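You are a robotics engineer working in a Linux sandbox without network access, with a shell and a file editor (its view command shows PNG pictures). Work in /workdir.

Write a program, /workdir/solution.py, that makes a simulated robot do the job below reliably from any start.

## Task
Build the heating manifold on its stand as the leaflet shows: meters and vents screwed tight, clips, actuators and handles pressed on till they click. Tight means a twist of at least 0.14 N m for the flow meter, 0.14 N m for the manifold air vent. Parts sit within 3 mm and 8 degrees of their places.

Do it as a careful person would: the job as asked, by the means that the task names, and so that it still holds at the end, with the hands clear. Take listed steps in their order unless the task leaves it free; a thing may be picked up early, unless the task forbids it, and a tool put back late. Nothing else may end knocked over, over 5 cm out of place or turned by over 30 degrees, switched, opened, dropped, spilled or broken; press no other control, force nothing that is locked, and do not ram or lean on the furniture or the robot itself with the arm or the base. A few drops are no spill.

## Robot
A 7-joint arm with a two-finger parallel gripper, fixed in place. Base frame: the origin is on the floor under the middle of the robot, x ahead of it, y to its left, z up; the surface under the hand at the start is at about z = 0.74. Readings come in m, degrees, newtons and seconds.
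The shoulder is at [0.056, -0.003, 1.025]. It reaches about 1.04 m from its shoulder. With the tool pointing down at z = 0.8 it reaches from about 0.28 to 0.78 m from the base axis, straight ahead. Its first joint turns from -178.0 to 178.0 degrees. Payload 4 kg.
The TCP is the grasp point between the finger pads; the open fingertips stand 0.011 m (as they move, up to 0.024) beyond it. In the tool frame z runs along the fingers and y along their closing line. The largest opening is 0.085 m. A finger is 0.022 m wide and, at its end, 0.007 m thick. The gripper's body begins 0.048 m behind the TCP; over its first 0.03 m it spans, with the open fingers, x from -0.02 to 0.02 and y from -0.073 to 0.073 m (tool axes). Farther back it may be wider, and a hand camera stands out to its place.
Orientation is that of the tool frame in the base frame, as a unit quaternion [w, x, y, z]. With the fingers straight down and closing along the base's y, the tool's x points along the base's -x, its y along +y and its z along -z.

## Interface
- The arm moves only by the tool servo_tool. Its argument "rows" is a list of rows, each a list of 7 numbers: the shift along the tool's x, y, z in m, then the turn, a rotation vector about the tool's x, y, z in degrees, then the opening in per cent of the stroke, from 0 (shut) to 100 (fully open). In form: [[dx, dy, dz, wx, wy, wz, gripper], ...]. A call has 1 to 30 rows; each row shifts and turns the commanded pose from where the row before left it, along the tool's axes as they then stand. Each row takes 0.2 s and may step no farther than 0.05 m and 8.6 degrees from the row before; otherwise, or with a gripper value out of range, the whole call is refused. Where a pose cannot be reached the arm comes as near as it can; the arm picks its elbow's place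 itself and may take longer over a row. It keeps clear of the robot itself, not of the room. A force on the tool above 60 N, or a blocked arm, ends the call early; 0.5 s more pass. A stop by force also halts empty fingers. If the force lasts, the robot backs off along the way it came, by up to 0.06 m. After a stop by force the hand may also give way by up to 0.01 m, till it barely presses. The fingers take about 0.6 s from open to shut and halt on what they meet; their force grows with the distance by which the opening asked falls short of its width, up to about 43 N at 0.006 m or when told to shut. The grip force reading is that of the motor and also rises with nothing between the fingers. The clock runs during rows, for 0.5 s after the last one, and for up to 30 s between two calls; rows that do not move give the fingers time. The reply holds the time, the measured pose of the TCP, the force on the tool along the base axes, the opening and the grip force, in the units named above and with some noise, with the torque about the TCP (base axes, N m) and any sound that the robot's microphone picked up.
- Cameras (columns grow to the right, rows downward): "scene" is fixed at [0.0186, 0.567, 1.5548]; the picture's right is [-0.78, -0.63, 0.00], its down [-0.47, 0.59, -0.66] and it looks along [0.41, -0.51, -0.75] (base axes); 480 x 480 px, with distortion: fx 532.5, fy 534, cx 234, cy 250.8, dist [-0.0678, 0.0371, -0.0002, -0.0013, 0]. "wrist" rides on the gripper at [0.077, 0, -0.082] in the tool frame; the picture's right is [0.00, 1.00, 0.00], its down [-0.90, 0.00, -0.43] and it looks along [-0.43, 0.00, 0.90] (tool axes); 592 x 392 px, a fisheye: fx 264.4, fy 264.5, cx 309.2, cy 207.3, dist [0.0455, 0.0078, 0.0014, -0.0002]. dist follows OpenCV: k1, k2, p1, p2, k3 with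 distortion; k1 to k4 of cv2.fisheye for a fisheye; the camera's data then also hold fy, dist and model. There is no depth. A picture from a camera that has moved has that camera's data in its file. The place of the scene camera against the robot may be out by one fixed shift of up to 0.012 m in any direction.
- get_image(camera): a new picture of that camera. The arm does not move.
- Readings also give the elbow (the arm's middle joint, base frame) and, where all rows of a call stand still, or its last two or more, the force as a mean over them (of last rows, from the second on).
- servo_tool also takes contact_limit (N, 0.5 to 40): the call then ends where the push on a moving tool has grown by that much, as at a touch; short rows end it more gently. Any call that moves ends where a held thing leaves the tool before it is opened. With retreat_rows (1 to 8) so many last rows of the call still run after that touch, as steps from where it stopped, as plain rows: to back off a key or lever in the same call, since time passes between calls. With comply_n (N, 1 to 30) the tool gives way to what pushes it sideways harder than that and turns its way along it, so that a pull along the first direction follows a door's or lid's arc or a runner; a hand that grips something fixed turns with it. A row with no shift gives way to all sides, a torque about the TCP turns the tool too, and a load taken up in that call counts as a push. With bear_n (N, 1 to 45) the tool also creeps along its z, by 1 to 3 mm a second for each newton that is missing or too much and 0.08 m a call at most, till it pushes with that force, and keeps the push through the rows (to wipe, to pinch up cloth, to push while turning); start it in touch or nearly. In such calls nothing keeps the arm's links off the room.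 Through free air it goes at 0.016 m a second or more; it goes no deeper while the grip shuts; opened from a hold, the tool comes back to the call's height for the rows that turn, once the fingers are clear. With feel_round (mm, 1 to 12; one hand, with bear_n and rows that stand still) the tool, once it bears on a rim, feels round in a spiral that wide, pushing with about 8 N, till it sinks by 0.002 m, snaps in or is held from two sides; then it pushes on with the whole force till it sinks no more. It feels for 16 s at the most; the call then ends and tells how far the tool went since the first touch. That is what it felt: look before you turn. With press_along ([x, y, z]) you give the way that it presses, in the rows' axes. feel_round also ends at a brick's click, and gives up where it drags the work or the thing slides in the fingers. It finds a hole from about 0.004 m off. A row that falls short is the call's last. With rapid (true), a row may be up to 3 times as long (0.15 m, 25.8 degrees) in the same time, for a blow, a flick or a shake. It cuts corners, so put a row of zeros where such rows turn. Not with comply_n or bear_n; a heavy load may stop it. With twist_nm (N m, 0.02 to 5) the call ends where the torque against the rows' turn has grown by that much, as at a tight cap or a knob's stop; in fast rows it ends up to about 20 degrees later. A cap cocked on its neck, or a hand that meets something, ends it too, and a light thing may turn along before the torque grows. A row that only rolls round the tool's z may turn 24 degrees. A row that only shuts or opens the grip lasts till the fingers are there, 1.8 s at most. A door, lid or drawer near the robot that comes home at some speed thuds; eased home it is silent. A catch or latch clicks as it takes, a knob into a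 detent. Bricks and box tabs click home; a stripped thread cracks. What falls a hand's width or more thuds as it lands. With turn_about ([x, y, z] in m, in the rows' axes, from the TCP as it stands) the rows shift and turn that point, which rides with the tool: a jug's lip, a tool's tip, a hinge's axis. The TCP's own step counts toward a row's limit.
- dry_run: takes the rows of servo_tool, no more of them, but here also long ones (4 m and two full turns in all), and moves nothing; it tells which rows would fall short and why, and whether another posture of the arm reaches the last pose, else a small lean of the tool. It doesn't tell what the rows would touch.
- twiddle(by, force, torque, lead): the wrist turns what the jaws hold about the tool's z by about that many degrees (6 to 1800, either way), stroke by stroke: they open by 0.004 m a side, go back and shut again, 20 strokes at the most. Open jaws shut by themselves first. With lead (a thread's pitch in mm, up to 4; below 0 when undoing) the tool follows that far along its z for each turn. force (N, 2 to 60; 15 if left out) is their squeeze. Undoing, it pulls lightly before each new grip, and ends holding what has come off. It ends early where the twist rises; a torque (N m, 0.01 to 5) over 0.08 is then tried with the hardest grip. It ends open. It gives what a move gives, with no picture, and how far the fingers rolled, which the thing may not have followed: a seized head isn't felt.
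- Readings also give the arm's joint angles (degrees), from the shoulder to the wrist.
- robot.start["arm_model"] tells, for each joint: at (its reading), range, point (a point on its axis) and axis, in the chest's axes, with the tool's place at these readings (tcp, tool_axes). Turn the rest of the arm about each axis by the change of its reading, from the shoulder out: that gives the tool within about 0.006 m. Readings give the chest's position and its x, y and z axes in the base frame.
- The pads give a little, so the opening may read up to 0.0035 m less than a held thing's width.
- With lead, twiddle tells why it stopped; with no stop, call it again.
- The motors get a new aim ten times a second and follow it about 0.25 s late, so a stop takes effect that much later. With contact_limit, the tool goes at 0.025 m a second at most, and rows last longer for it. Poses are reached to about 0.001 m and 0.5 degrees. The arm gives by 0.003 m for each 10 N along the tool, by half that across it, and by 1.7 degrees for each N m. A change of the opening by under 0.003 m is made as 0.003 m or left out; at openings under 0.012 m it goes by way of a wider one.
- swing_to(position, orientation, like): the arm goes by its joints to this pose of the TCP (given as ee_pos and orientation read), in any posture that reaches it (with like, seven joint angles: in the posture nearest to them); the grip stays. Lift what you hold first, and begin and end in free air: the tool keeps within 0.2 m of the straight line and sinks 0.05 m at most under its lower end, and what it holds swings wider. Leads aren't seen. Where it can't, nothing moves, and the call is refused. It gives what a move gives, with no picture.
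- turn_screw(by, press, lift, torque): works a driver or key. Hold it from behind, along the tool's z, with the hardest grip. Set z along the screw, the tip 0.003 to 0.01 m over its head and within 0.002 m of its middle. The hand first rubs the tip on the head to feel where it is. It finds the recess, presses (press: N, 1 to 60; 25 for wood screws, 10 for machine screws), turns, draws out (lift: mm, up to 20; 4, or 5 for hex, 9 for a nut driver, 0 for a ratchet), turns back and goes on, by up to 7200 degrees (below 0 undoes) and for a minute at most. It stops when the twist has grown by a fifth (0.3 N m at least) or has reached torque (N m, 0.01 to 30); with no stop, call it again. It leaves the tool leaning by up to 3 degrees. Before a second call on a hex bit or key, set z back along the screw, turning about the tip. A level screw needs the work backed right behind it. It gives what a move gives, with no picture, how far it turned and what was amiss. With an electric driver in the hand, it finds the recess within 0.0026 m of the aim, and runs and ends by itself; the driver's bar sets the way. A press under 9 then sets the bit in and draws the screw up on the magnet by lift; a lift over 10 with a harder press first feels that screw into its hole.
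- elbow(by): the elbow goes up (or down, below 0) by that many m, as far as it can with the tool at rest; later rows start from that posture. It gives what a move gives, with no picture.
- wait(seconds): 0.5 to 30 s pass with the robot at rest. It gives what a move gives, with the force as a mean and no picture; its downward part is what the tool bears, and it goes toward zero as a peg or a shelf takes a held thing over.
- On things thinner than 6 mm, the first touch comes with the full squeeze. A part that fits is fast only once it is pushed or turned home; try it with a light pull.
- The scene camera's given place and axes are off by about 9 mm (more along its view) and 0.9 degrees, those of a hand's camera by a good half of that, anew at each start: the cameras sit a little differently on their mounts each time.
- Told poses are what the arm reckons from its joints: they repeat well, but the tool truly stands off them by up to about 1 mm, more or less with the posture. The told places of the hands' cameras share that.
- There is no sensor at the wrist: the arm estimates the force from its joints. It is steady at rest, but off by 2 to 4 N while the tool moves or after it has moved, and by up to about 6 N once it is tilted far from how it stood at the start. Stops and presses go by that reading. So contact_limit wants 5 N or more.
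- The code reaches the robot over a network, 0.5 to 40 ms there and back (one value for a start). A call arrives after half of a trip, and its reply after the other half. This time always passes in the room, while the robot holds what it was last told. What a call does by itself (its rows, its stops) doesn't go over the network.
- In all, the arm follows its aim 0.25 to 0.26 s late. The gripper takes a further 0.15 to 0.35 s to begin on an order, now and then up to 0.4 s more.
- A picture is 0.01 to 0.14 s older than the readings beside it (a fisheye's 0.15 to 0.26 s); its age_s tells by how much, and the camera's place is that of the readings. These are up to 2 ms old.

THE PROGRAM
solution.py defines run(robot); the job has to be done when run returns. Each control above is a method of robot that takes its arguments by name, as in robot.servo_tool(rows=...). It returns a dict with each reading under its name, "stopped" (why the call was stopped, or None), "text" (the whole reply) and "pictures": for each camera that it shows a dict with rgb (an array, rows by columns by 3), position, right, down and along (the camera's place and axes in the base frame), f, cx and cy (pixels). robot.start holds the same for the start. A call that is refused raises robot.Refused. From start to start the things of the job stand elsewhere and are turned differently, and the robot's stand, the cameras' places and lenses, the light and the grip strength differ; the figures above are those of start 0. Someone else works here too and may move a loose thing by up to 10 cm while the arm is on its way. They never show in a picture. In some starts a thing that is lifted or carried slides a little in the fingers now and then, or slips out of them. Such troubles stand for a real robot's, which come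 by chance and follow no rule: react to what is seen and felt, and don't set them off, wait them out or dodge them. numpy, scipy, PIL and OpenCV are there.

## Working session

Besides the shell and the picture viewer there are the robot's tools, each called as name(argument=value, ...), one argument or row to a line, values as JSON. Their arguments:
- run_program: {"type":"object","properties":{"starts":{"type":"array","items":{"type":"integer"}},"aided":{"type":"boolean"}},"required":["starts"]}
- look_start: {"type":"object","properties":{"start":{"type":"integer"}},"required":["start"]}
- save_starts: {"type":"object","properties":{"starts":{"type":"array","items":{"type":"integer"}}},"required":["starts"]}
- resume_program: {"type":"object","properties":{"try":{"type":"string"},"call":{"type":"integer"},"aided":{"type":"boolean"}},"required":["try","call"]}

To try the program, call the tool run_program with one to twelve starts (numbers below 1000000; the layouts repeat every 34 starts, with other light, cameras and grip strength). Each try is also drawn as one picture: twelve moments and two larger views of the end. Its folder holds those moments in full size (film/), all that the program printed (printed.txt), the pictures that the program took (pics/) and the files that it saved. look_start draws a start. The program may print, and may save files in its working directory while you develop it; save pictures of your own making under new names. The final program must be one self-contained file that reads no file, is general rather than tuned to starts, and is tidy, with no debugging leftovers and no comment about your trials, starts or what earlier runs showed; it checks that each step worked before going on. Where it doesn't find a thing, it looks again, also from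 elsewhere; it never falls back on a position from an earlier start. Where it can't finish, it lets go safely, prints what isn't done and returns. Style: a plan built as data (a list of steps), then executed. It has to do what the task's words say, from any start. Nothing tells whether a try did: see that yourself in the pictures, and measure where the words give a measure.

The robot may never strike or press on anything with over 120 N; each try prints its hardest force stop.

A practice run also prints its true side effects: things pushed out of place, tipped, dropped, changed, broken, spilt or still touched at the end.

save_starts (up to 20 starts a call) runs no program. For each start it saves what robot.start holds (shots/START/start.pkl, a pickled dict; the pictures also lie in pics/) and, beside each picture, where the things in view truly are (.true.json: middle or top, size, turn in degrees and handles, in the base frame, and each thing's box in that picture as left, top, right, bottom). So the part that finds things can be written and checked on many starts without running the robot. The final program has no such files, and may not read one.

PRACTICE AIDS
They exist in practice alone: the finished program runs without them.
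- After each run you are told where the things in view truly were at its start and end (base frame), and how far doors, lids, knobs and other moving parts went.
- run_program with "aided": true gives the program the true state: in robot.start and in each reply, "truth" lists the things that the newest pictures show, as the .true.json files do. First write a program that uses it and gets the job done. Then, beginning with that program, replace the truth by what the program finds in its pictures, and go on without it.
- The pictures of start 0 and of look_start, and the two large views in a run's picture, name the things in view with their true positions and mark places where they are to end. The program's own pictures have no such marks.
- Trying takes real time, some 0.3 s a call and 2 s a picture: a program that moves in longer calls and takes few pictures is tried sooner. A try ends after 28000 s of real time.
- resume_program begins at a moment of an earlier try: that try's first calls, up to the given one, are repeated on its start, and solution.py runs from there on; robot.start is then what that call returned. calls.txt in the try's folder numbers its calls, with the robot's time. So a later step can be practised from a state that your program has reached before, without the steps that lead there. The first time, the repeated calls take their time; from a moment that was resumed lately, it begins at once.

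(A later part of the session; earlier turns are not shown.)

```bash
cd /workdir; cat src/a_geom.py src/b_parts.py
```

```text
import contextlib
import functools
import itertools
from dataclasses import dataclass

import cv2
import numpy as np
from scipy.spatial.transform import Rotation

MM = 0.001
X, Y, Z = np.eye(3)
BENCH = 0.74


# ---------------------------------------------------------------- poses

def unit(v):
    v = np.asarray(v, float)
    return v / (np.linalg.norm(v, axis=-1, keepdims=True) + 1e-12)


def pose(position=(0, 0, 0), axes=np.eye(3)):
    T = np.eye(4)
    T[:3, :3], T[:3, 3] = axes, position
    return T


def shift(x=0.0, y=0.0, z=0.0):
    return pose((x, y, z))


def at(x=0.0, y=0.0, z=0.0):
    """A shift given in mm."""
    return shift(x * MM, y * MM, z * MM)


def turn(axis, degrees):
    return pose(axes=Rotation.from_rotvec(unit(axis) * np.radians(degrees)).as_matrix())


def inverse(T):
    return pose(-T[:3, :3].T @ T[:3, 3], T[:3, :3].T)


def apply(T, points):
    return np.asarray(points) @ T[:3, :3].T + T[:3, 3]


def nudged(T, twist, about):
    """T shifted by twist[:3] and turned by twist[3:] (radians) about a point."""
    R = Rotation.from_rotvec(twist[3:]).as_matrix()
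    return pose(about + twist[:3] - R @ about, R) @ T


def angle(a, b):
    return float(np.degrees(np.arccos(np.clip(unit(a) @ unit(b), -1, 1))))


def heading(v):
    return float(np.degrees(np.arctan2(v[1], v[0])))


def wrap(degrees):
    return (degrees + 180) % 360 - 180


def ramp(x, low, high):
    return np.clip((x - low) / (high - low), 0, 1)


# ---------------------------------------------------------------- shapes

# How a material looks against the bench: two chroma values, (R-B)/sum and (R-G)/sum, and the log of its lightness;
# then the spread of its saturation, of its hue and of its lightness.
MATERIALS = {
    "bench": (0, 0, -0.06, 0.013, 0.005, 0.15),
    "steel": (0.02, 0.011, -0.22, 0.055, 0.009, 0.4),
    "white": (0.005, 0.002, 0.48, 0.02, 0.005, 0.27),
    "paper": (0.02, 0.005, 0.55, 0.025, 0.006, 0.28),
    "grey": (0.001, 0.003, -0.15, 0.018, 0.005, 0.34),
    "shade": (0.008, 0.004, -0.4, 0.018, 0.005, 0.22),
    "black": (0.011, 0.006, -0.85, 0.018, 0.005, 0.4),
    "wood": (0.18, 0.083, -0.04, 0.034, 0.007, 0.28),
    "brass": (0.23, 0.076, -0.3, 0.09, 0.014, 0.42),
    "red": (0.3, 0.285, -0.36, 0.14, 0.012, 0.27),
    "blue": (-0.23, -0.06, -0.28, 0.1, 0.012, 0.25),
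    "hole": (0.22, 0.09, -0.85, 0.1, 0.014, 0.5),
    "vague": (np.nan,) * 6,
}
MATERIAL_INDEX = {name: i for i, name in enumerate(MATERIALS)}
MATERIAL_LOOKS = np.array(list(MATERIALS.values()))
VAGUE, FLOOR = MATERIAL_INDEX["vague"], len(MATERIALS)


class Solid:
    """A convex prism or frustum, given in mm: an outline swept from low to high along an axis."""

    def __init__(self, material, outline, low, high, axis="z", taper=1.0):
        outline = np.array(outline, float)
        n, middle = len(outline), outline.mean(0)
        ends = [np.c_[outline, np.full(n, low)], np.c_[middle + (outline - middle) * taper, np.full(n, high)]]
        self.material = MATERIAL_INDEX[material]
        self.corners = v = np.vstack(ends)[:, {"x": [2, 0, 1], "y": [0, 2, 1], "z": [0, 1, 2]}[axis]] * MM
        i = np.arange(n)
        j = (i + 1) % n
        along = np.eye(3)["xyz".index(axis)]
        normals = unit(np.vstack([np.cross(v[j] - v[i], v[i + n] - v[i]), along, along]))
        anchors = v[np.r_[i, 0, n]]
        self.normals = normals * np.sign(((anchors - v.mean(0)) * normals).sum(1))[:, None]
        self.offsets = (self.normals * anchors).sum(1)
        self.edges = v[np.r_[np.c_[i, j], np.c_[i + n, j + n], np.c_[j, j + n]]]
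        self.sides = self.normals[np.r_[np.c_[i, i * 0 + n], np.c_[i, i * 0 + n + 1], np.c_[i, j]]]
        self.centre = v.mean(0)
        self.radius = np.linalg.norm(v - self.centre, axis=1).max()


def box(material, x, y, z):
    """Each extent is (low, high), or one number for a half width about zero."""
    (x0, x1), (y0, y1), (z0, z1) = [(-e, e) if np.isscalar(e) else sorted(e) for e in (x, y, z)]
    return Solid(material, [(x0, y0), (x1, y0), (x1, y1), (x0, y1)], z0, z1)


def rod(material, diameter, low, high, at=(0, 0), axis="z", sides=24, spin=0, taper=1.0):
    """A cylinder, or with six sides a hexagon whose diameter is across the flats."""
    flat = np.cos(np.pi / sides)
    radius = diameter / 2 / (flat if sides == 6 else (1 + flat) / 2)
    a = np.arange(sides) * 2 * np.pi / sides + np.radians(spin)
    return Solid(material, np.c_[np.cos(a), np.sin(a)] * radius + at, low, high, axis, taper)


class Shape:
    """A union of convex solids."""

    def __init__(self, solids):
        self.solids = solids
        self.corners = np.vstack([s.corners for s in solids])
        self.edges = np.vstack([s.edges for s in solids])
        self.sides = np.vstack([s.sides for s in solids])
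        self.sharp = (self.sides[:, 0] * self.sides[:, 1]).sum(1) < 0.9
        self.centre = (self.corners.min(0) + self.corners.max(0)) / 2
        self.radius = np.linalg.norm(self.corners - self.centre, axis=1).max()

    def outside(self, points):
        """How far each point is outside the shape, at least."""
        return np.min([(points @ s.normals.T - s.offsets).max(-1) for s in self.solids], 0)

    @functools.lru_cache(None)
    def skin(self, spacing_mm):
        """Points all over the surface, the sharp edges among them."""
        spacing, found = spacing_mm * MM, []
        for s in self.solids:
            found += [np.linspace(a, b, int(np.linalg.norm(b - a) / spacing) + 2) for a, b in s.edges]
        for s in self.solids:
            sides = [np.linspace(a, b, int((b - a) / spacing) + 2) for a, b in zip(s.corners.min(0), s.corners.max(0))]
            grid = np.stack(np.meshgrid(*sides), -1).reshape(-1, 3)
            height = grid @ s.normals.T - s.offsets
            near = (height.max(1) < 1e-6) & (height.max(1) > -spacing * 0.7)
            found.append(grid[near] - s.normals[height[near].argmax(1)] * height[near].max(1, keepdims=True))
        points = np.vstack(found)
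        points = points[self.outside(points) > -0.5 * MM]
        return points[np.unique(np.floor(points / spacing * 1.4 + 0.01), axis=0, return_index=True)[1]]

    def facets(self):
        """Points spread evenly over the surface, with normals and materials; rare materials have longer normals."""
        rng, found = np.random.default_rng(0), []
        for way in unit(np.array([v for v in itertools.product((-1, 0, 1), repeat=3) if any(v)])):
            origin = self.centre + way * self.radius * 30
            across = np.linalg.svd(way[None])[2][1:]
            rays = unit(self.centre + rng.uniform(-1, 1, (600, 2)) @ across * self.radius - origin)
            depth, material, normal = self.cast(origin, rays)
            k = np.isfinite(depth) & (material != VAGUE)
            found.append(np.c_[origin + rays[k] * depth[k, None], normal[k], material[k]])
        found = rng.permutation(np.vstack(found))[:6000]
        chosen, far = [], np.full(len(found), np.inf)
        for _ in range(int(150 + 1500 * self.radius)):
            chosen.append(found[far.argmax()])
            far = np.minimum(far, np.linalg.norm((found - chosen[-1])[:, :6] * np.repeat([1, 2 * MM], 3), axis=1))
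        chosen = np.array(chosen, np.float32)
        material = chosen[:, 6].astype(int)
        weight = np.float32(np.maximum(np.bincount(material) / len(chosen), 0.06)[material, None] ** -0.5)
        return chosen[:, :3], chosen[:, 3:6] * weight * 4 / weight.sum(), material

    def ridges(self):
        """Points spread along the outer edges: places, directions, the normals on both sides, and sharpness."""
        length = np.linalg.norm(self.edges[:, 1] - self.edges[:, 0], axis=1)
        length *= np.concatenate([np.full(len(s.edges), s.material != VAGUE) for s in self.solids])
        marks = (np.arange(900) + 0.5) / 900 * length.sum()
        k = np.searchsorted(np.cumsum(length), marks)
        along = self.edges[k, 1] - self.edges[k, 0]
        points = self.edges[k, 1] - along * ((np.cumsum(length)[k] - marks) / length[k])[:, None]
        outer = np.all([self.outside(points + (self.sides[k, i] - 0.3 * self.sides[k, 1 - i]) * 0.5 * MM) > 0 for i in (0, 1)], 0)
        keep = np.nonzero(outer)[0]
        keep = keep[::int(self.sharp[k[keep]].sum() / (120 + 1000 * self.radius)) + 1]
        return np.float32(points[keep]), np.float32(unit(along[keep])), np.float32(self.sides[k[keep]]), self.sharp[k[keep]]

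    def cast(self, origin, rays):
        """Distance along each unit ray to the first solid (inf: none), its material and its normal there."""
        depth, material, normal = np.full(len(rays), np.inf), np.zeros(len(rays), int), np.zeros_like(rays)
        for s in self.solids:
            to = s.centre - origin
            k = np.nonzero(to @ to - np.maximum(rays @ to, 0) ** 2 < s.radius ** 2)[0]
            if len(k):
                slope = rays[k] @ s.normals.T + 1e-12
                t = (s.offsets - s.normals @ origin) / slope
                entries = np.where(slope < 0, t, 0)
                enter = entries.max(1)
                first = (enter < np.where(slope > 0, t, np.inf).min(1)) & (enter < depth[k])
                k = k[first]
                depth[k], material[k], normal[k] = enter[first], s.material, s.normals[entries[first].argmax(1)]
        return depth, material, normal


# ---------------------------------------------------------------- the things of the job (mm, z up when fitted)

SADDLE_X, BAR_Y, BAR_Z = 88, {"red": 45, "blue": -45}, {"red": 122, "blue": 67}
PORTS_X, VENT_X, STEM_X, PORT_Z = (-50, 0, 50), 128, -132, 28


def stand_shape():
    solids = [box("wood", 124.4, 84.4, (0, 10))]
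    for x in (-SADDLE_X, SADDLE_X):
        solids.append(box("steel", (x - 14.7, x + 14.7), 79.5, (10, 12)))
        for colour, y in BAR_Y.items():
            seat = BAR_Z[colour] - 16
            solids.append(box("steel", (x - 7.7, x + 7.7), (y - 26, y + 26), (10, seat)))
            solids.append(box(colour, (x - 7.9, x + 7.9), (y - 26.2, y + 26.2), (seat - 18.8, seat - 8.5)))
            solids += [box("vague", (x - 8, x + 8), (y + k * 15.5, y + k * 22), (seat, seat + 24)) for k in (1, -1)]
    return Shape(solids)


def bar_shape(colour):
    solids = [box("steel", (-100, 101), 15.6, 15.6), box(colour, 70, 15.8, (-6.3, 3.7)), box("brass", (101, 145), 14.2, 14.2),
              rod("brass", 31, -149, -112, axis="x"), rod("brass", 17.8, 0, 23, (STEM_X, 0)),
              box("brass", (STEM_X - 4, STEM_X + 4), 2.7, (23, 33))]
    solids += [rod("brass", 32, x, x + 11, axis="x", sides=6, spin=30) for x in (-159, -111)]
    solids += [box(colour, (x - 1.2, x + 1.2), 19.6, (-18, 18.9)) for x in (-98, -78, 78, 98)]
    solids += [rod("vague", 20, -40, -15, (x, 0), sides=12) for x in PORTS_X]
    for x in PORTS_X + (VENT_X,):
        if colour == "red" or x == VENT_X:
            solids += [rod("brass", 24.3, 0, PORT_Z, (x, 0)), rod("hole", 12.5, 20, PORT_Z + 0.05, (x, 0))]
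        else:
            solids += [rod("brass", 31.5, 0, 19.7, (x, 0)), rod("grey", 23.4, 0, PORT_Z, (x, 0))]
    return Shape(solids)


def cradle_shape():
    blocks = [box("wood", (k * 81.3, k * 95), 24.4, (0, 30.5)) for k in (1, -1)]
    lugs = [box("wood", (k * 81.3, k * 95), (j * 18, j * 24.4), (0, 38)) for k in (1, -1) for j in (1, -1)]
    return Shape([box("wood", 99, 24.4, (0, 5.5))] + blocks + lugs)


def holder_shape(holes):
    return Shape([box("wood", holes[-1] + 25.8, 14.1, (0, 16))] + [rod("hole", 13.7, 1, 16.05, (x, 0)) for x in holes])


def leaflet_shape():
    return Shape([Solid("paper", [(0, 0), (2, 0), (147, 267), (145, 267)], -210, 210, "x")])


def clip_shape():
    bridge = [(-25.5, 28.3), (25.5, 28.3), (25.5, 33), (22.5, 36), (-22.5, 36), (-25.5, 33)]
    legs = [[(k * 25.5, 0), (k * 25.5, 28.3), (k * 21.5, 28.3), (k * 21.5, 5), (k * 24.5, 0)] for k in (1, -1)]
    pad = Solid("black", [(-6, 26), (6, 26), (8, 28.3), (-8, 28.3)], -21.5, 21.5, "x")
    return Shape([pad] + [Solid("black", side, -8, 8, "y") for side in [bridge] + legs])


def handle_shape(colour):
    wings = [[(k * 9, 3), (k * 14, 3), (k * 25, 12), (k * 25, 21), (k * 13, 21), (k * 9, 16)] for k in (1, -1)]
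    return Shape([box(colour, 9, 7.6, (0, 16))] + [Solid(colour, wing, -3, 3, "y") for wing in wings])


def meter_shape():
    return Shape([rod("brass", 11.2, 0, 12), rod("brass", 23.8, 12, 24, sides=6), rod("white", 14.4, 24, 62),
                  rod("white", 14.4, 62, 64, taper=0.7), rod("red", 14.6, 40, 45)])


def ring_shape():
    return Shape([rod("red", 24.7, 0, 13.7), rod("vague", 17, -0.05, 13.75)])


def vent_shape():
    return Shape([rod("brass", 11.3, 0, 12), rod("brass", 22, 12, 18), rod("brass", 24.5, 18, 20, taper=1.16),
                  rod("brass", 28.4, 20, 49), rod("brass", 28.4, 49, 51.5, taper=0.82), rod("black", 9, 51.5, 58)])


def actuator_shape():
    return Shape([rod("grey", 40, 0, 11.5, sides=32), rod("white", 40.1, 11.5, 47, sides=32),
                  rod("white", 40.1, 47, 50, sides=32, taper=0.85), rod("blue", 15, 49, 50.1), rod("vague", 25, -0.05, 1)])


UPRIGHT, LYING, UPSIDE_DOWN = np.eye(4), turn(X, 90), turn(X, 180)


@dataclass(eq=False)
class Kind:
    name: str
    shape: Shape
    colours: tuple = ()                 # the materials by which it catches the eye
    plain: float = 1                    # how plainly it shows in a clear picture
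    count: int = 1
    spins: int = 1                      # in how many turns about its z it is the same
    rests: tuple = (UPRIGHT,)           # the ways in which it lies on a level top; it is put down in the first
    grips: tuple = ()                   # closing axis, grip point (mm) and width (mm), the surest first

    @property
    def stands(self):
        return self.rests[0] is UPRIGHT

    def resting(self, rest, place, yaw=0.0):
        """Its pose with its middle over a place on a level top."""
        corners = apply(rest, self.shape.corners)
        return pose(place) @ turn(Z, yaw) @ pose(-np.r_[apply(rest, self.shape.centre)[:2], corners[:, 2].min()]) @ rest


def across(width, heights, axis=X):
    return tuple((axis, (0, 0, z), width) for z in heights)


BENCH_TOP = Shape([box("bench", 640, (-270, 415), 20)])
STAND = Kind("stand", stand_shape(), ("wood",), 0.5)
LEAFLET = Kind("leaflet", leaflet_shape(), ("paper",), 0.4)
LEAFLET_ROOM = Kind("leaflet", Shape([Solid("vague", [(-6, 0), (220, 0), (165, 275), (143, 275)], -215, 215, "x")]))
CRADLE = Kind("cradle", cradle_shape(), ("wood",), 0.4, 2, 2)
HOLES = (-60, 0, 60), (-30, 30)
HOLDERS = [Kind("holder", holder_shape(holes), ("wood",), 2.4, 1, 2) for holes in HOLES]
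BARS = {colour: Kind(name, bar_shape(colour), (colour, "brass"), plain,
                     grips=tuple((Y, (x - 12, 0, 2), 32) for x in (0, -8, 8, -16, 16, -26, 26)))
        for colour, name, plain in (("blue", "return bar", 0.45), ("red", "flow bar", 0.8))}
BAR_ENDS = Shape([solid for solid in BARS["red"].shape.solids if abs(solid.centre[0]) > 0.1])
HANDLES = {colour: Kind(colour + " handle", handle_shape(colour), (colour,), 1.6, 1, 2, (UPRIGHT, LYING, UPSIDE_DOWN),
                        across(50, [16]) + across(15.5, [9], Y)) for colour in BARS}
CLIP = Kind("saddle clip", clip_shape(), ("black",), 1.0, 4, 2, (UPRIGHT, LYING, UPSIDE_DOWN, turn(Y, 90)),
            across(51, [27, 21]) + across(16, [31, 34.5], Y) + across(10, [31], Z))
METER = Kind("flow meter", meter_shape(), ("brass", "white"), 0.65, 3, 24, (turn(X, 97), turn(X, 84), UPRIGHT),
             across(14.4, [40, 46, 52]) + across(64, [32], Z) + across(26, [18]))
RING = Kind("lock ring", ring_shape(), ("red",), 2.5, 3, 24, (UPRIGHT, LYING), across(25, [7]) + across(14, [7], Z) + across(25, [11.5]))
VENT = Kind("air vent", vent_shape(), ("brass",), 1.1, 2, 24, (LYING, UPRIGHT),
            across(28.4, [36, 42, 30]) + across(58, [29], Z))
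ACTUATOR = Kind("actuator", actuator_shape(), ("white",), 1.0, 3, 24, (UPRIGHT, LYING, UPSIDE_DOWN),
                across(40, [30, 37, 23]) + across(50, [25], Z))
SOCKETS = {(part, holder): [at(x, 0, 4) for x in holes] for part, holder, holes in zip((METER, VENT), HOLDERS, HOLES)}
FITTINGS = [HOLDERS[0], CRADLE, HOLDERS[1]]
SMALL_PARTS = [ACTUATOR, VENT, METER, *HANDLES.values(), RING, CLIP]


@dataclass(eq=False)
class Thing:
    kind: Kind
    T: np.ndarray
    sure: float = 1
    seen: float = 1
    loose: bool = True
    tries: int = 0                      # how often it has been tried since it was last pushed elsewhere

    @property
    def body(self):
        return self.kind.shape, self.T

    @property
    def centre(self):
        return apply(self.T, self.kind.shape.centre)

    @property
    def on_bench(self):
        return self.centre[2] < BENCH + 0.055
```

```bash
cd /workdir; cat src/d_arm.py
```

```text
# ---------------------------------------------------------------- the arm's postures

SHOULDER, UPPER_ARM, FOREARM, WRIST_TO_TCP = np.array([0.06, 0, 1.0248]), 0.4208, 0.3144, 0.3095
JOINT_LOW, JOINT_HIGH = np.array([[-175, -126, -175, 6, -175, -117, -175], [175, 126, 175, 145, 175, 117, 175]])
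FLANGE = np.diag([-1.0, -1, 1])
MAST = np.array([-0.11, 0.14])
DOWN = turn(X, 180)


def spun(axis, radians):
    K, a = np.cross(np.eye(3), axis), np.asarray(radians)[..., None, None]
    return np.eye(3) + np.sin(a) * K + (1 - np.cos(a)) * (K @ K)


def tool_and_forearm(joints):
    """Tool poses, and points along the forearm, for an array of joint angles."""
    q = np.radians(joints).T
    upper = spun(Z, q[0]) @ spun(Y, q[1])
    fore = upper @ spun(Z, -q[2]) @ spun(Y, q[3])
    hand = fore @ spun(Z, -q[4]) @ spun(Y, q[5]) @ spun(Z, -q[6]) @ FLANGE
    forearm = (SHOULDER + UPPER_ARM * upper[:, :, 2])[:, None] + np.linspace(0, FOREARM, 8)[:, None] * fore[:, None, :, 2]
    T = np.tile(np.eye(4), (len(joints), 1, 1))
    T[:, :3, :3], T[:, :3, 3] = hand, forearm[:, -1] + WRIST_TO_TCP * hand[:, :, 2]
    return T, forearm


def clear_of_mast(forearm):
    return np.linalg.norm(forearm[..., :2] - MAST, axis=-1).min(-1) > 0.172


def postures(tools):
    """Joint angles that reach each tool pose, one set per place of the elbow, and how awkward each is (inf: no)."""
    swivel, shoulder, wrist = np.array(list(itertools.product(range(-45, 46, 15), (1, -1), (1, -1)))).T
    to = (tools[:, :3, 3] - WRIST_TO_TCP * tools[:, :3, 2] - SHOULDER)[:, None]
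    d, u = np.linalg.norm(to, axis=-1), unit(to)
    up = unit(Z - u * u[..., 2:])
    lift = np.arccos(((UPPER_ARM ** 2 + d * d - FOREARM ** 2) / (2 * UPPER_ARM * d)).clip(-1, 1))[..., None]
    s = np.radians(swivel)[:, None]
    e = u * np.cos(lift) + np.sin(lift) * (up * np.cos(s) + np.cross(u, up) * np.sin(s))
    q1, q2 = np.arctan2(shoulder * e[..., 1], shoulder * e[..., 0]), shoulder * np.arccos(e[..., 2].clip(-1, 1))
    upper = spun(Z, q1) @ spun(Y, q2)
    f = np.einsum("nkji,nkj->nki", upper, to - e * UPPER_ARM)
    q3 = -np.arctan2(f[..., 1], f[..., 0])
    q4 = np.arccos(((d * d - UPPER_ARM ** 2 - FOREARM ** 2) / (2 * UPPER_ARM * FOREARM)).clip(-1, 1)) + 0 * q3
    M = (upper @ spun(Z, -q3) @ spun(Y, q4)).swapaxes(-1, -2) @ (tools[:, None, :3, :3] @ FLANGE)
    q5, q6 = -np.arctan2(wrist * M[..., 1, 2], wrist * M[..., 0, 2]), wrist * np.arccos(M[..., 2, 2].clip(-1, 1))
    q = np.degrees(np.stack([q1, q2, q3, q4, q5, q6, -np.arctan2(wrist * M[..., 2, 1], -wrist * M[..., 2, 0])], -1))
    room = np.minimum(q - JOINT_LOW, JOINT_HIGH - q).min(-1)
    cost = np.abs(swivel) / 45 + np.abs(q[..., 2]) / 120 + (np.abs(q[..., 4]) / 130) ** 2 + 2 * ramp(-room, -22, -4) ** 2
    forearm = SHOULDER + np.linspace(e * UPPER_ARM, to, 5, axis=-2)
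    return q, np.where((room > 4) & (e[..., 0] > -0.15) & clear_of_mast(forearm), cost, np.inf)


def plumb_postures(tools, rise):
    """The best posture at each tool pose that also serves for a straight move up by rise, and its awkwardness."""
    (q, low), (above, high) = postures(tools), postures(shift(z=rise) @ tools)
    cost = np.where(np.abs(above - q).max(-1) < 60, np.maximum(low, high), np.inf)
    best = np.arange(len(tools)), cost.argmin(1)
    return q[best], cost[best]


def nearest_posture(tool, joints):
    q, cost = (a[0] for a in postures(tool[None]))
    cost = cost + np.abs(q - joints).sum(1) / 40
    return q[cost.argmin()] if np.isfinite(cost.min()) else None


# ---------------------------------------------------------------- the hand and what is in its way

STROKE = 0.085


def fingertip(width):
    """How far the fingertips stand beyond the TCP."""
    return float(np.interp(width, [0, 0.021, 0.042, 0.06, 0.085], [0.024, 0.0235, 0.0215, 0.018, 0.011]))


@functools.lru_cache(None)
def finger_shapes(width_mm):
    """The fingers and the links behind them."""
    h, tip, wide = width_mm / 2, fingertip(width_mm * MM) / MM, 61 + 12 * width_mm / 85
    finger = [(h, tip), (h + 7, tip), (h + 13.5, tip - 12), (h + 13.5, tip - 42), (h, tip - 42)]
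    link = [(h + 2, tip - 39), (h + 16, tip - 39), (h + 32, tip - 48), (wide, -62), (wide, -85), (4, -85), (4, -55)]
    link = cv2.convexHull(np.float32(link))[:, 0]
    return [Shape([Solid("vague", np.array(side) * (k, 1), -half, half, "x") for k in (1, -1)])
            for side, half in ((finger, 11), (link, 19.5))]


@functools.lru_cache(None)
def hand_in_view(width_mm):
    """All that the hand may hide from its camera."""
    h, tip = width_mm / 2, fingertip(width_mm * MM) / MM
    pads = [box("vague", 13, (k * (h - 1), k * (h + 13)), (tip - 45, tip + 1)) for k in (1, -1)]
    return [*finger_shapes(width_mm), Shape(pads + [box("vague", 21, 44, (-90, -44))])]


HAND_BODY = Shape([box("vague", 21, 42, (-100, -48)), rod("vague", 80, -140, -85, sides=12),
                   rod("vague", 96, -350, -140, sides=12), box("vague", (-55, -30), 19, (-122, -82)),
                   box("vague", (30, 100), 16, (-116, -80)), box("vague", (35, 82), 48, (-167, -138))])


@functools.lru_cache(None)
def hand_points(narrow_mm, wide_mm):
    """Points on the fingers and on the rest of the hand, as it opens from one width to the other."""
    (fingers, links), (open_fingers, open_links) = finger_shapes(narrow_mm), finger_shapes(wide_mm)
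    return (np.vstack([fingers.skin(4), open_fingers.skin(4)]),
            np.vstack([links.skin(12), open_links.skin(6), HAND_BODY.skin(14)]))


def lowest_of_hand(tools, width):
    """For each tool pose, the height of the hand's lowest point."""
    corners = np.vstack([shape.corners for shape in (*finger_shapes(round(width / MM)), HAND_BODY)])
    return (tools[:, 2, :3] @ corners.T).min(1) + tools[:, 2, 3]


class Terrain:
    """The height of the highest thing over each spot of the bench, and the tool poses at which something went wrong."""
    CELL, CORNER, SIZE = 0.002, np.array([-0.2, -1.1]), (750, 1100)

    def __init__(self, bodies, mishaps=()):
        self.heights, self.swollen, self.mishaps = np.full(self.SIZE, BENCH, np.float32), {}, mishaps
        for shape, T in bodies:
            for solid in shape.solids:
                cells = self.cells(apply(T, solid.corners))
                (i0, j0), (i1, j1) = np.min(cells, 1), np.max(cells, 1) + 1
                xy = np.stack(np.mgrid[i0:i1, j0:j1], -1) * self.CELL + self.CORNER
                n = solid.normals @ T[:3, :3].T
                z = (solid.offsets + n @ T[:3, 3] + 0.5 * MM - xy @ n[:, :2].T) / np.where(abs(n[:, 2]) < 1e-6, 1e-6, n[:, 2])
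                upper = n[:, 2] > -1e-6
                top = z[..., upper].min(-1)
                patch = self.heights[i0:i1, j0:j1]
                np.maximum(patch, np.where(top >= z[..., ~upper].max(-1), top, 0), out=patch)

    def cells(self, points):
        return tuple(((points[..., k] - self.CORNER[k]) / self.CELL + 0.5).astype(int).clip(0, self.SIZE[k] - 1) for k in (0, 1))

    def under(self, points, margin_mm=0):
        """The greatest height within a margin of each point."""
        if margin_mm not in self.swollen:
            n = int(margin_mm * MM / self.CELL) * 2 + 1
            tenths = np.int16(self.heights / (0.1 * MM) + 0.5)
            self.swollen[margin_mm] = cv2.dilate(tenths, cv2.getStructuringElement(cv2.MORPH_ELLIPSE, (n, n)))
        return self.swollen[margin_mm][self.cells(points)] * np.float32(0.1 * MM)

    def gap(self, tools, points, margin_mm):
        """For each tool pose, how far points that ride with it stay above all things within a margin."""
        placed = points.astype(np.float32) @ np.float32(tools[:, :3, :3]).swapaxes(1, 2) + np.float32(tools[:, None, :3, 3])
        return (placed[..., 2] - self.under(placed, margin_mm)).min(1)

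    def arm_clear(self, joints):
        forearm = tool_and_forearm(joints)[1]
        return ((forearm[..., 2] - self.under(forearm, 60)).min(1) > 0.06) & clear_of_mast(forearm)

    def strain(self, tools, narrow, wide, rise=0.06):
        """How tight and awkward it is to lower the hand to each pose (inf: it can't be done), and its joint angles."""
        fingers, body = hand_points(round(narrow / MM), round(wide / MM))
        cost, joints = np.full(len(tools), np.inf), np.zeros((len(tools), 7))
        k = np.arange(len(tools))
        for points, margin, least in ((fingers[::25], 2, 1.2), (body[::25], 2, 3), (fingers, 2, 1.2), (body, 2, 3)):
            k = k[self.gap(tools[k], points, margin) > least * MM]
        if len(k):
            joints[k], cost[k] = plumb_postures(tools[k], rise)
            k = k[np.isfinite(cost[k])]
        if len(k):
            cost[k] += np.where(self.arm_clear(joints[k]), 0, np.inf)
            high, round_about = tools[k].copy(), self.under(tools[k, :3, 3], 60)
            high[:, 2, 3] = np.maximum(high[:, 2, 3], np.maximum(BENCH + 0.18, round_about + 0.07))
            cost[k] += np.where(round_about > BENCH + 0.08, 4, 2) * np.isinf(postures(high)[1].min(1))
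            for points, margin, least, weight in ((body[::3], 4, 4, 2), (body[::3], 8, 7, 1.5), (body[::3], 14, 14, 0.5),
                                                  (fingers, 4, 1, 1.5), (fingers, 8, 1, 0.5)):
                cost[k] += weight * (self.gap(tools[k], points, margin) < least * MM)
        for tool in self.mishaps:
            cost += (np.abs(tools - tool)[:, :2] * (1, 1, 1, 12) < 0.35).all((1, 2))
        return cost, joints


# ---------------------------------------------------------------- moving

NO_LOAD = np.zeros((0, 3))


class Setback(Exception):
    """Something did not go as planned; the step is tried anew from what the cameras then show."""


TROUBLES = Setback, ValueError, IndexError, cv2.error       # also a sum that does not work out is a setback


class Arm:
    def __init__(self, robot):
        self.robot, self.heard, self.load = robot, "", NO_LOAD
        self.read(robot.start)
        self.aim, self.bound_for, self.opening = self.tool, self.tool, self.width

    def read(self, reply):
        w, x, y, z = reply["orientation"]
        self.tool = pose(reply["ee_pos"], Rotation.from_quat([x, y, z, w]).as_matrix())
        self.joints, self.force = np.array(reply["joint angles"]), np.array(reply["contact_force"])
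        self.width, self.squeeze = reply["gripper_width"], reply["gripper_force"]
        self.heard += "".join(line for line in reply["text"].split("\n") if line.startswith("heard"))
        return reply

    def order(self, control, **arguments):
        try:
            return self.read(control(**arguments))
        except self.robot.Refused as refusal:
            raise Setback(str(refusal)) from None

    def rows(self, steps, **options):
        grip = float(np.clip(self.opening / STROKE * 100, 0, 100))
        return self.order(self.robot.servo_tool, rows=[[*map(float, step), grip] for step in steps], **options)

    def hold(self, count=2, **options):
        return self.rows([np.zeros(6)] * count, **options)

    def jaws(self, opening):
        self.opening = opening
        self.hold(2)

    def move(self, goal, step=0.03, **options):
        """Straight to a pose. Returns why it was stopped, or None."""
        way = goal[:3, 3] - self.aim[:3, 3]
        spin = Rotation.from_matrix(self.aim[:3, :3].T @ goal[:3, :3]).as_rotvec()
        n = int(np.clip(max(np.linalg.norm(way) / step, np.degrees(np.linalg.norm(spin)) / 6) + 1, 1, 29))
        axes = self.aim[:3, :3] @ Rotation.from_rotvec(np.outer(np.arange(n), spin / n)).as_matrix()
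        steps = [np.r_[way / n @ R, np.degrees(spin / n)] for R in axes]
        stopped = self.rows(steps + [np.zeros(6)], **options)["stopped"]
        astray = np.linalg.norm(self.tool[:3, 3] - goal[:3, 3]) > 3 * MM
        self.aim = self.tool if stopped or astray else goal
        if "left the tool" in (stopped or ""):
            raise Setback(stopped)
        return stopped

    def rise(self, height, step=0.015):
        goal = shift(z=height) @ self.tool
        self.move(shift(z=height) @ self.aim, step)
        if goal[2, 3] - self.tool[2, 3] > 4 * MM:
            self.move(goal, step)

    def settle(self, goal):
        """To a nearby pose in free air, as exactly as the joints' steps allow."""
        self.move(goal, 0.01)
        for _ in range(5):
            miss = goal[:3, 3] - self.tool[:3, 3]
            if np.linalg.norm(miss[:2]) < 0.35 * MM and abs(miss[2]) < MM:
                return
            if np.linalg.norm(miss) > 4 * MM:
                raise Setback("the hand does not get to its place")
            self.move(pose(0.7 * miss) @ self.aim)

    def lower(self, depth, force=7):
        """Straight down till it touches, by depth at the most. Returns whether it touched."""
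        return bool(self.move(shift(z=-depth) @ self.aim, 0.003, contact_limit=force))

    def swing(self, goal, joints, splits=2):
        """By the joints to a pose; a long way, or one that is refused, is taken in halves."""
        if np.abs(joints - self.joints).max() < 170:
            x, y, z, w = Rotation.from_matrix(goal[:3, :3]).as_quat()
            with contextlib.suppress(self.robot.Refused):
                reply = self.read(self.robot.swing_to(position=goal[:3, 3].tolist(), orientation=[w, x, y, z], like=joints.tolist()))
                self.aim = self.tool if reply["stopped"] else goal
                if reply["stopped"]:
                    raise Setback(reply["stopped"])
                return
        if not splits:
            raise Setback("the arm can't swing there")
        middle = (self.joints + joints) / 2
        self.swing(tool_and_forearm(middle[None])[0][0], middle, splits - 1)
        self.swing(goal, joints, splits - 1)

    def swing_clear(self, terrain, start, end, snug):
        """Whether the joints may go straight from start to end; snug (0 to 2) allows less room near both ends."""
        joints = np.linspace(start, end, int(np.abs(end - start).max() / (1 if snug else 2.5)) + 3)
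        tools = tool_and_forearm(joints)[0]
        p = tools[:, :3, 3]
        chord = unit(p[-1] - p[0])
        if p[:, 2].min() < min(p[0, 2], p[-1, 2]) - 0.04 or np.linalg.norm(np.cross(p - p[0], chord), axis=1).max() > 0.17:
            return False
        fingers, body = hand_points(round(self.width / MM), round(self.width / MM))
        points = np.vstack([fingers[::12], body[::5], self.load])
        away = np.minimum(np.linalg.norm(p - p[0], axis=1), np.linalg.norm(p - p[-1], axis=1))
        level = np.minimum(snug, (away < 0.07) * 1 + (away < 0.04))
        return terrain.arm_clear(joints)[level < 2].all() and all((terrain.gap(tools[level == i], points, margin) > least * MM).all()
                                                                  for i, (margin, least) in enumerate(((24, 18), (8, 10), (2, 3))))

    def way(self, terrain, start, end, snug, splits=2):
        """The postures by which the joints may go from start to end, or none; split where the tool would dip or swing wide."""
        if self.swing_clear(terrain, start, end, snug):
            return [end]
        middle = (start + end) / 2
        first, tool, last = tool_and_forearm(np.array([start, middle, end]))[0]
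        bulge = (tool - (first + last) / 2)[:3, 3]
        if snug == 2 and splits and bulge[2] > -0.005 and np.linalg.norm(bulge) > 0.15:
            stop = middle
        else:
            stop = nearest_posture(shift(z=0.01 - bulge[2]) @ tool, middle) if splits and bulge[2] < -0.005 else None
        if stop is None or np.abs(stop - middle).max() > 40:
            return []
        there = self.way(terrain, start, stop, snug, splits - 1)
        onward = there and self.way(terrain, stop, end, snug, splits - 1)
        return onward and there + onward

    def ladder(self, terrain, tool, joints):
        """Costs, poses and postures at which a swing may begin or end: over a pose, or aslant where the reach ends."""
        rungs, inward = [(0, tool, joints)], unit((SHOULDER - tool[:3, 3]) * (1, 1, 0))
        for way in (Z, Z + inward, Z - inward):
            last = joints
            for height in np.arange(1, 8 if way is Z else 5) * 0.04:
                q = nearest_posture(pose(way * height) @ tool, last)
                if q is None or np.abs(q - last).max() > 50 or way is not Z and not self.swing_clear(terrain, last, q, 1):
                    break
                rungs.append((height * np.linalg.norm(way), pose(way * height) @ tool, last := q))
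            if len(rungs) > 5:
                break
        return rungs

    def beyond(self, rungs):
        """Postures higher than a ladder goes, with the tool turned outward so that the wrist need not bend so far."""
        _, top, joints = max(rungs, key=lambda rung: rung[1][2, 3])
        for lift, tilt in ((0.06, 12), (0.12, 24)) if top[2, 3] < BENCH + 0.25 else ():
            tool = pose(top[:3, 3] + Z * lift) @ turn(np.cross(top[:3, 3] - SHOULDER, Z), tilt) @ pose(axes=top[:3, :3])
            if (q := nearest_posture(tool, joints)) is not None:
                yield q

    def route(self, terrain, goal, joints):
        """The lowest free way to a pose: where to rise to, the postures to swing through, and where that ends."""
        starts, ends = self.ladder(terrain, self.tool, self.joints), self.ladder(terrain, goal, joints)
        here, there = (heading(T[:3, 3] - WRIST_TO_TCP * T[:3, 2] - SHOULDER) for T in (self.tool, goal))
        stops = [np.array([here + s * (there - here), *posture, self.joints[6] + s * (joints[6] - self.joints[6])])
                 for posture in ((25, 0, 95, 0, 60), (35, 0, 65, 0, 80), (12, 0, 85, 0, 83)) for s in (0.5, 1, 0)]
        stops += [*self.beyond(starts), *self.beyond(ends)]
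        for snug in range(3):
            for (_, up, start), (_, down, end) in sorted(itertools.product(starts, ends), key=lambda pair: pair[0][0] + pair[1][0]):
                if way := self.way(terrain, start, end, snug):
                    return up, way, down
            out = [(cost, up, way) for q in stops for cost, up, start in starts if (way := self.way(terrain, start, q, snug))]
            back = [(cost, down, [q] + way) for q in stops for cost, down, end in ends if (way := self.way(terrain, q, end, snug))]
            for (_, up, first), (_, down, last) in sorted(itertools.product(out, back), key=lambda pair: (
                    pair[0][0] + pair[1][0] + np.abs(pair[0][2][-1] - pair[1][2][0]).sum() / 200)):
                if self.swing_clear(terrain, first[-1], last[0], snug):
                    return up, first + last[first[-1] is last[0]:], down
        keep('noway', terrain.heights.astype(np.float16), self.tool, self.joints, self.width, self.load, goal, joints)  # DBG
        raise Setback("no free way for the arm")

    def travel(self, terrain, goal, joints):
        """Up as far as needed, across by the joints, and down."""
        self.bound_for, joints = goal, nearest_posture(goal, joints)
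        if joints is None:
            raise Setback("a place is out of reach")
        for _ in range(5):
            up, way, down = self.route(terrain, goal, joints)
            if up is self.tool:
                break
            self.move(pose((up - self.tool)[:3, 3]) @ self.aim, 0.025)
        else:
            raise Setback("the hand does not get high enough")
        for q in way[:-1]:
            self.swing(tool_and_forearm(q[None])[0][0], q)
        self.swing(down, way[-1])
        if down is not goal and (stopped := self.move(goal, 0.02)):
            raise Setback(stopped)
```

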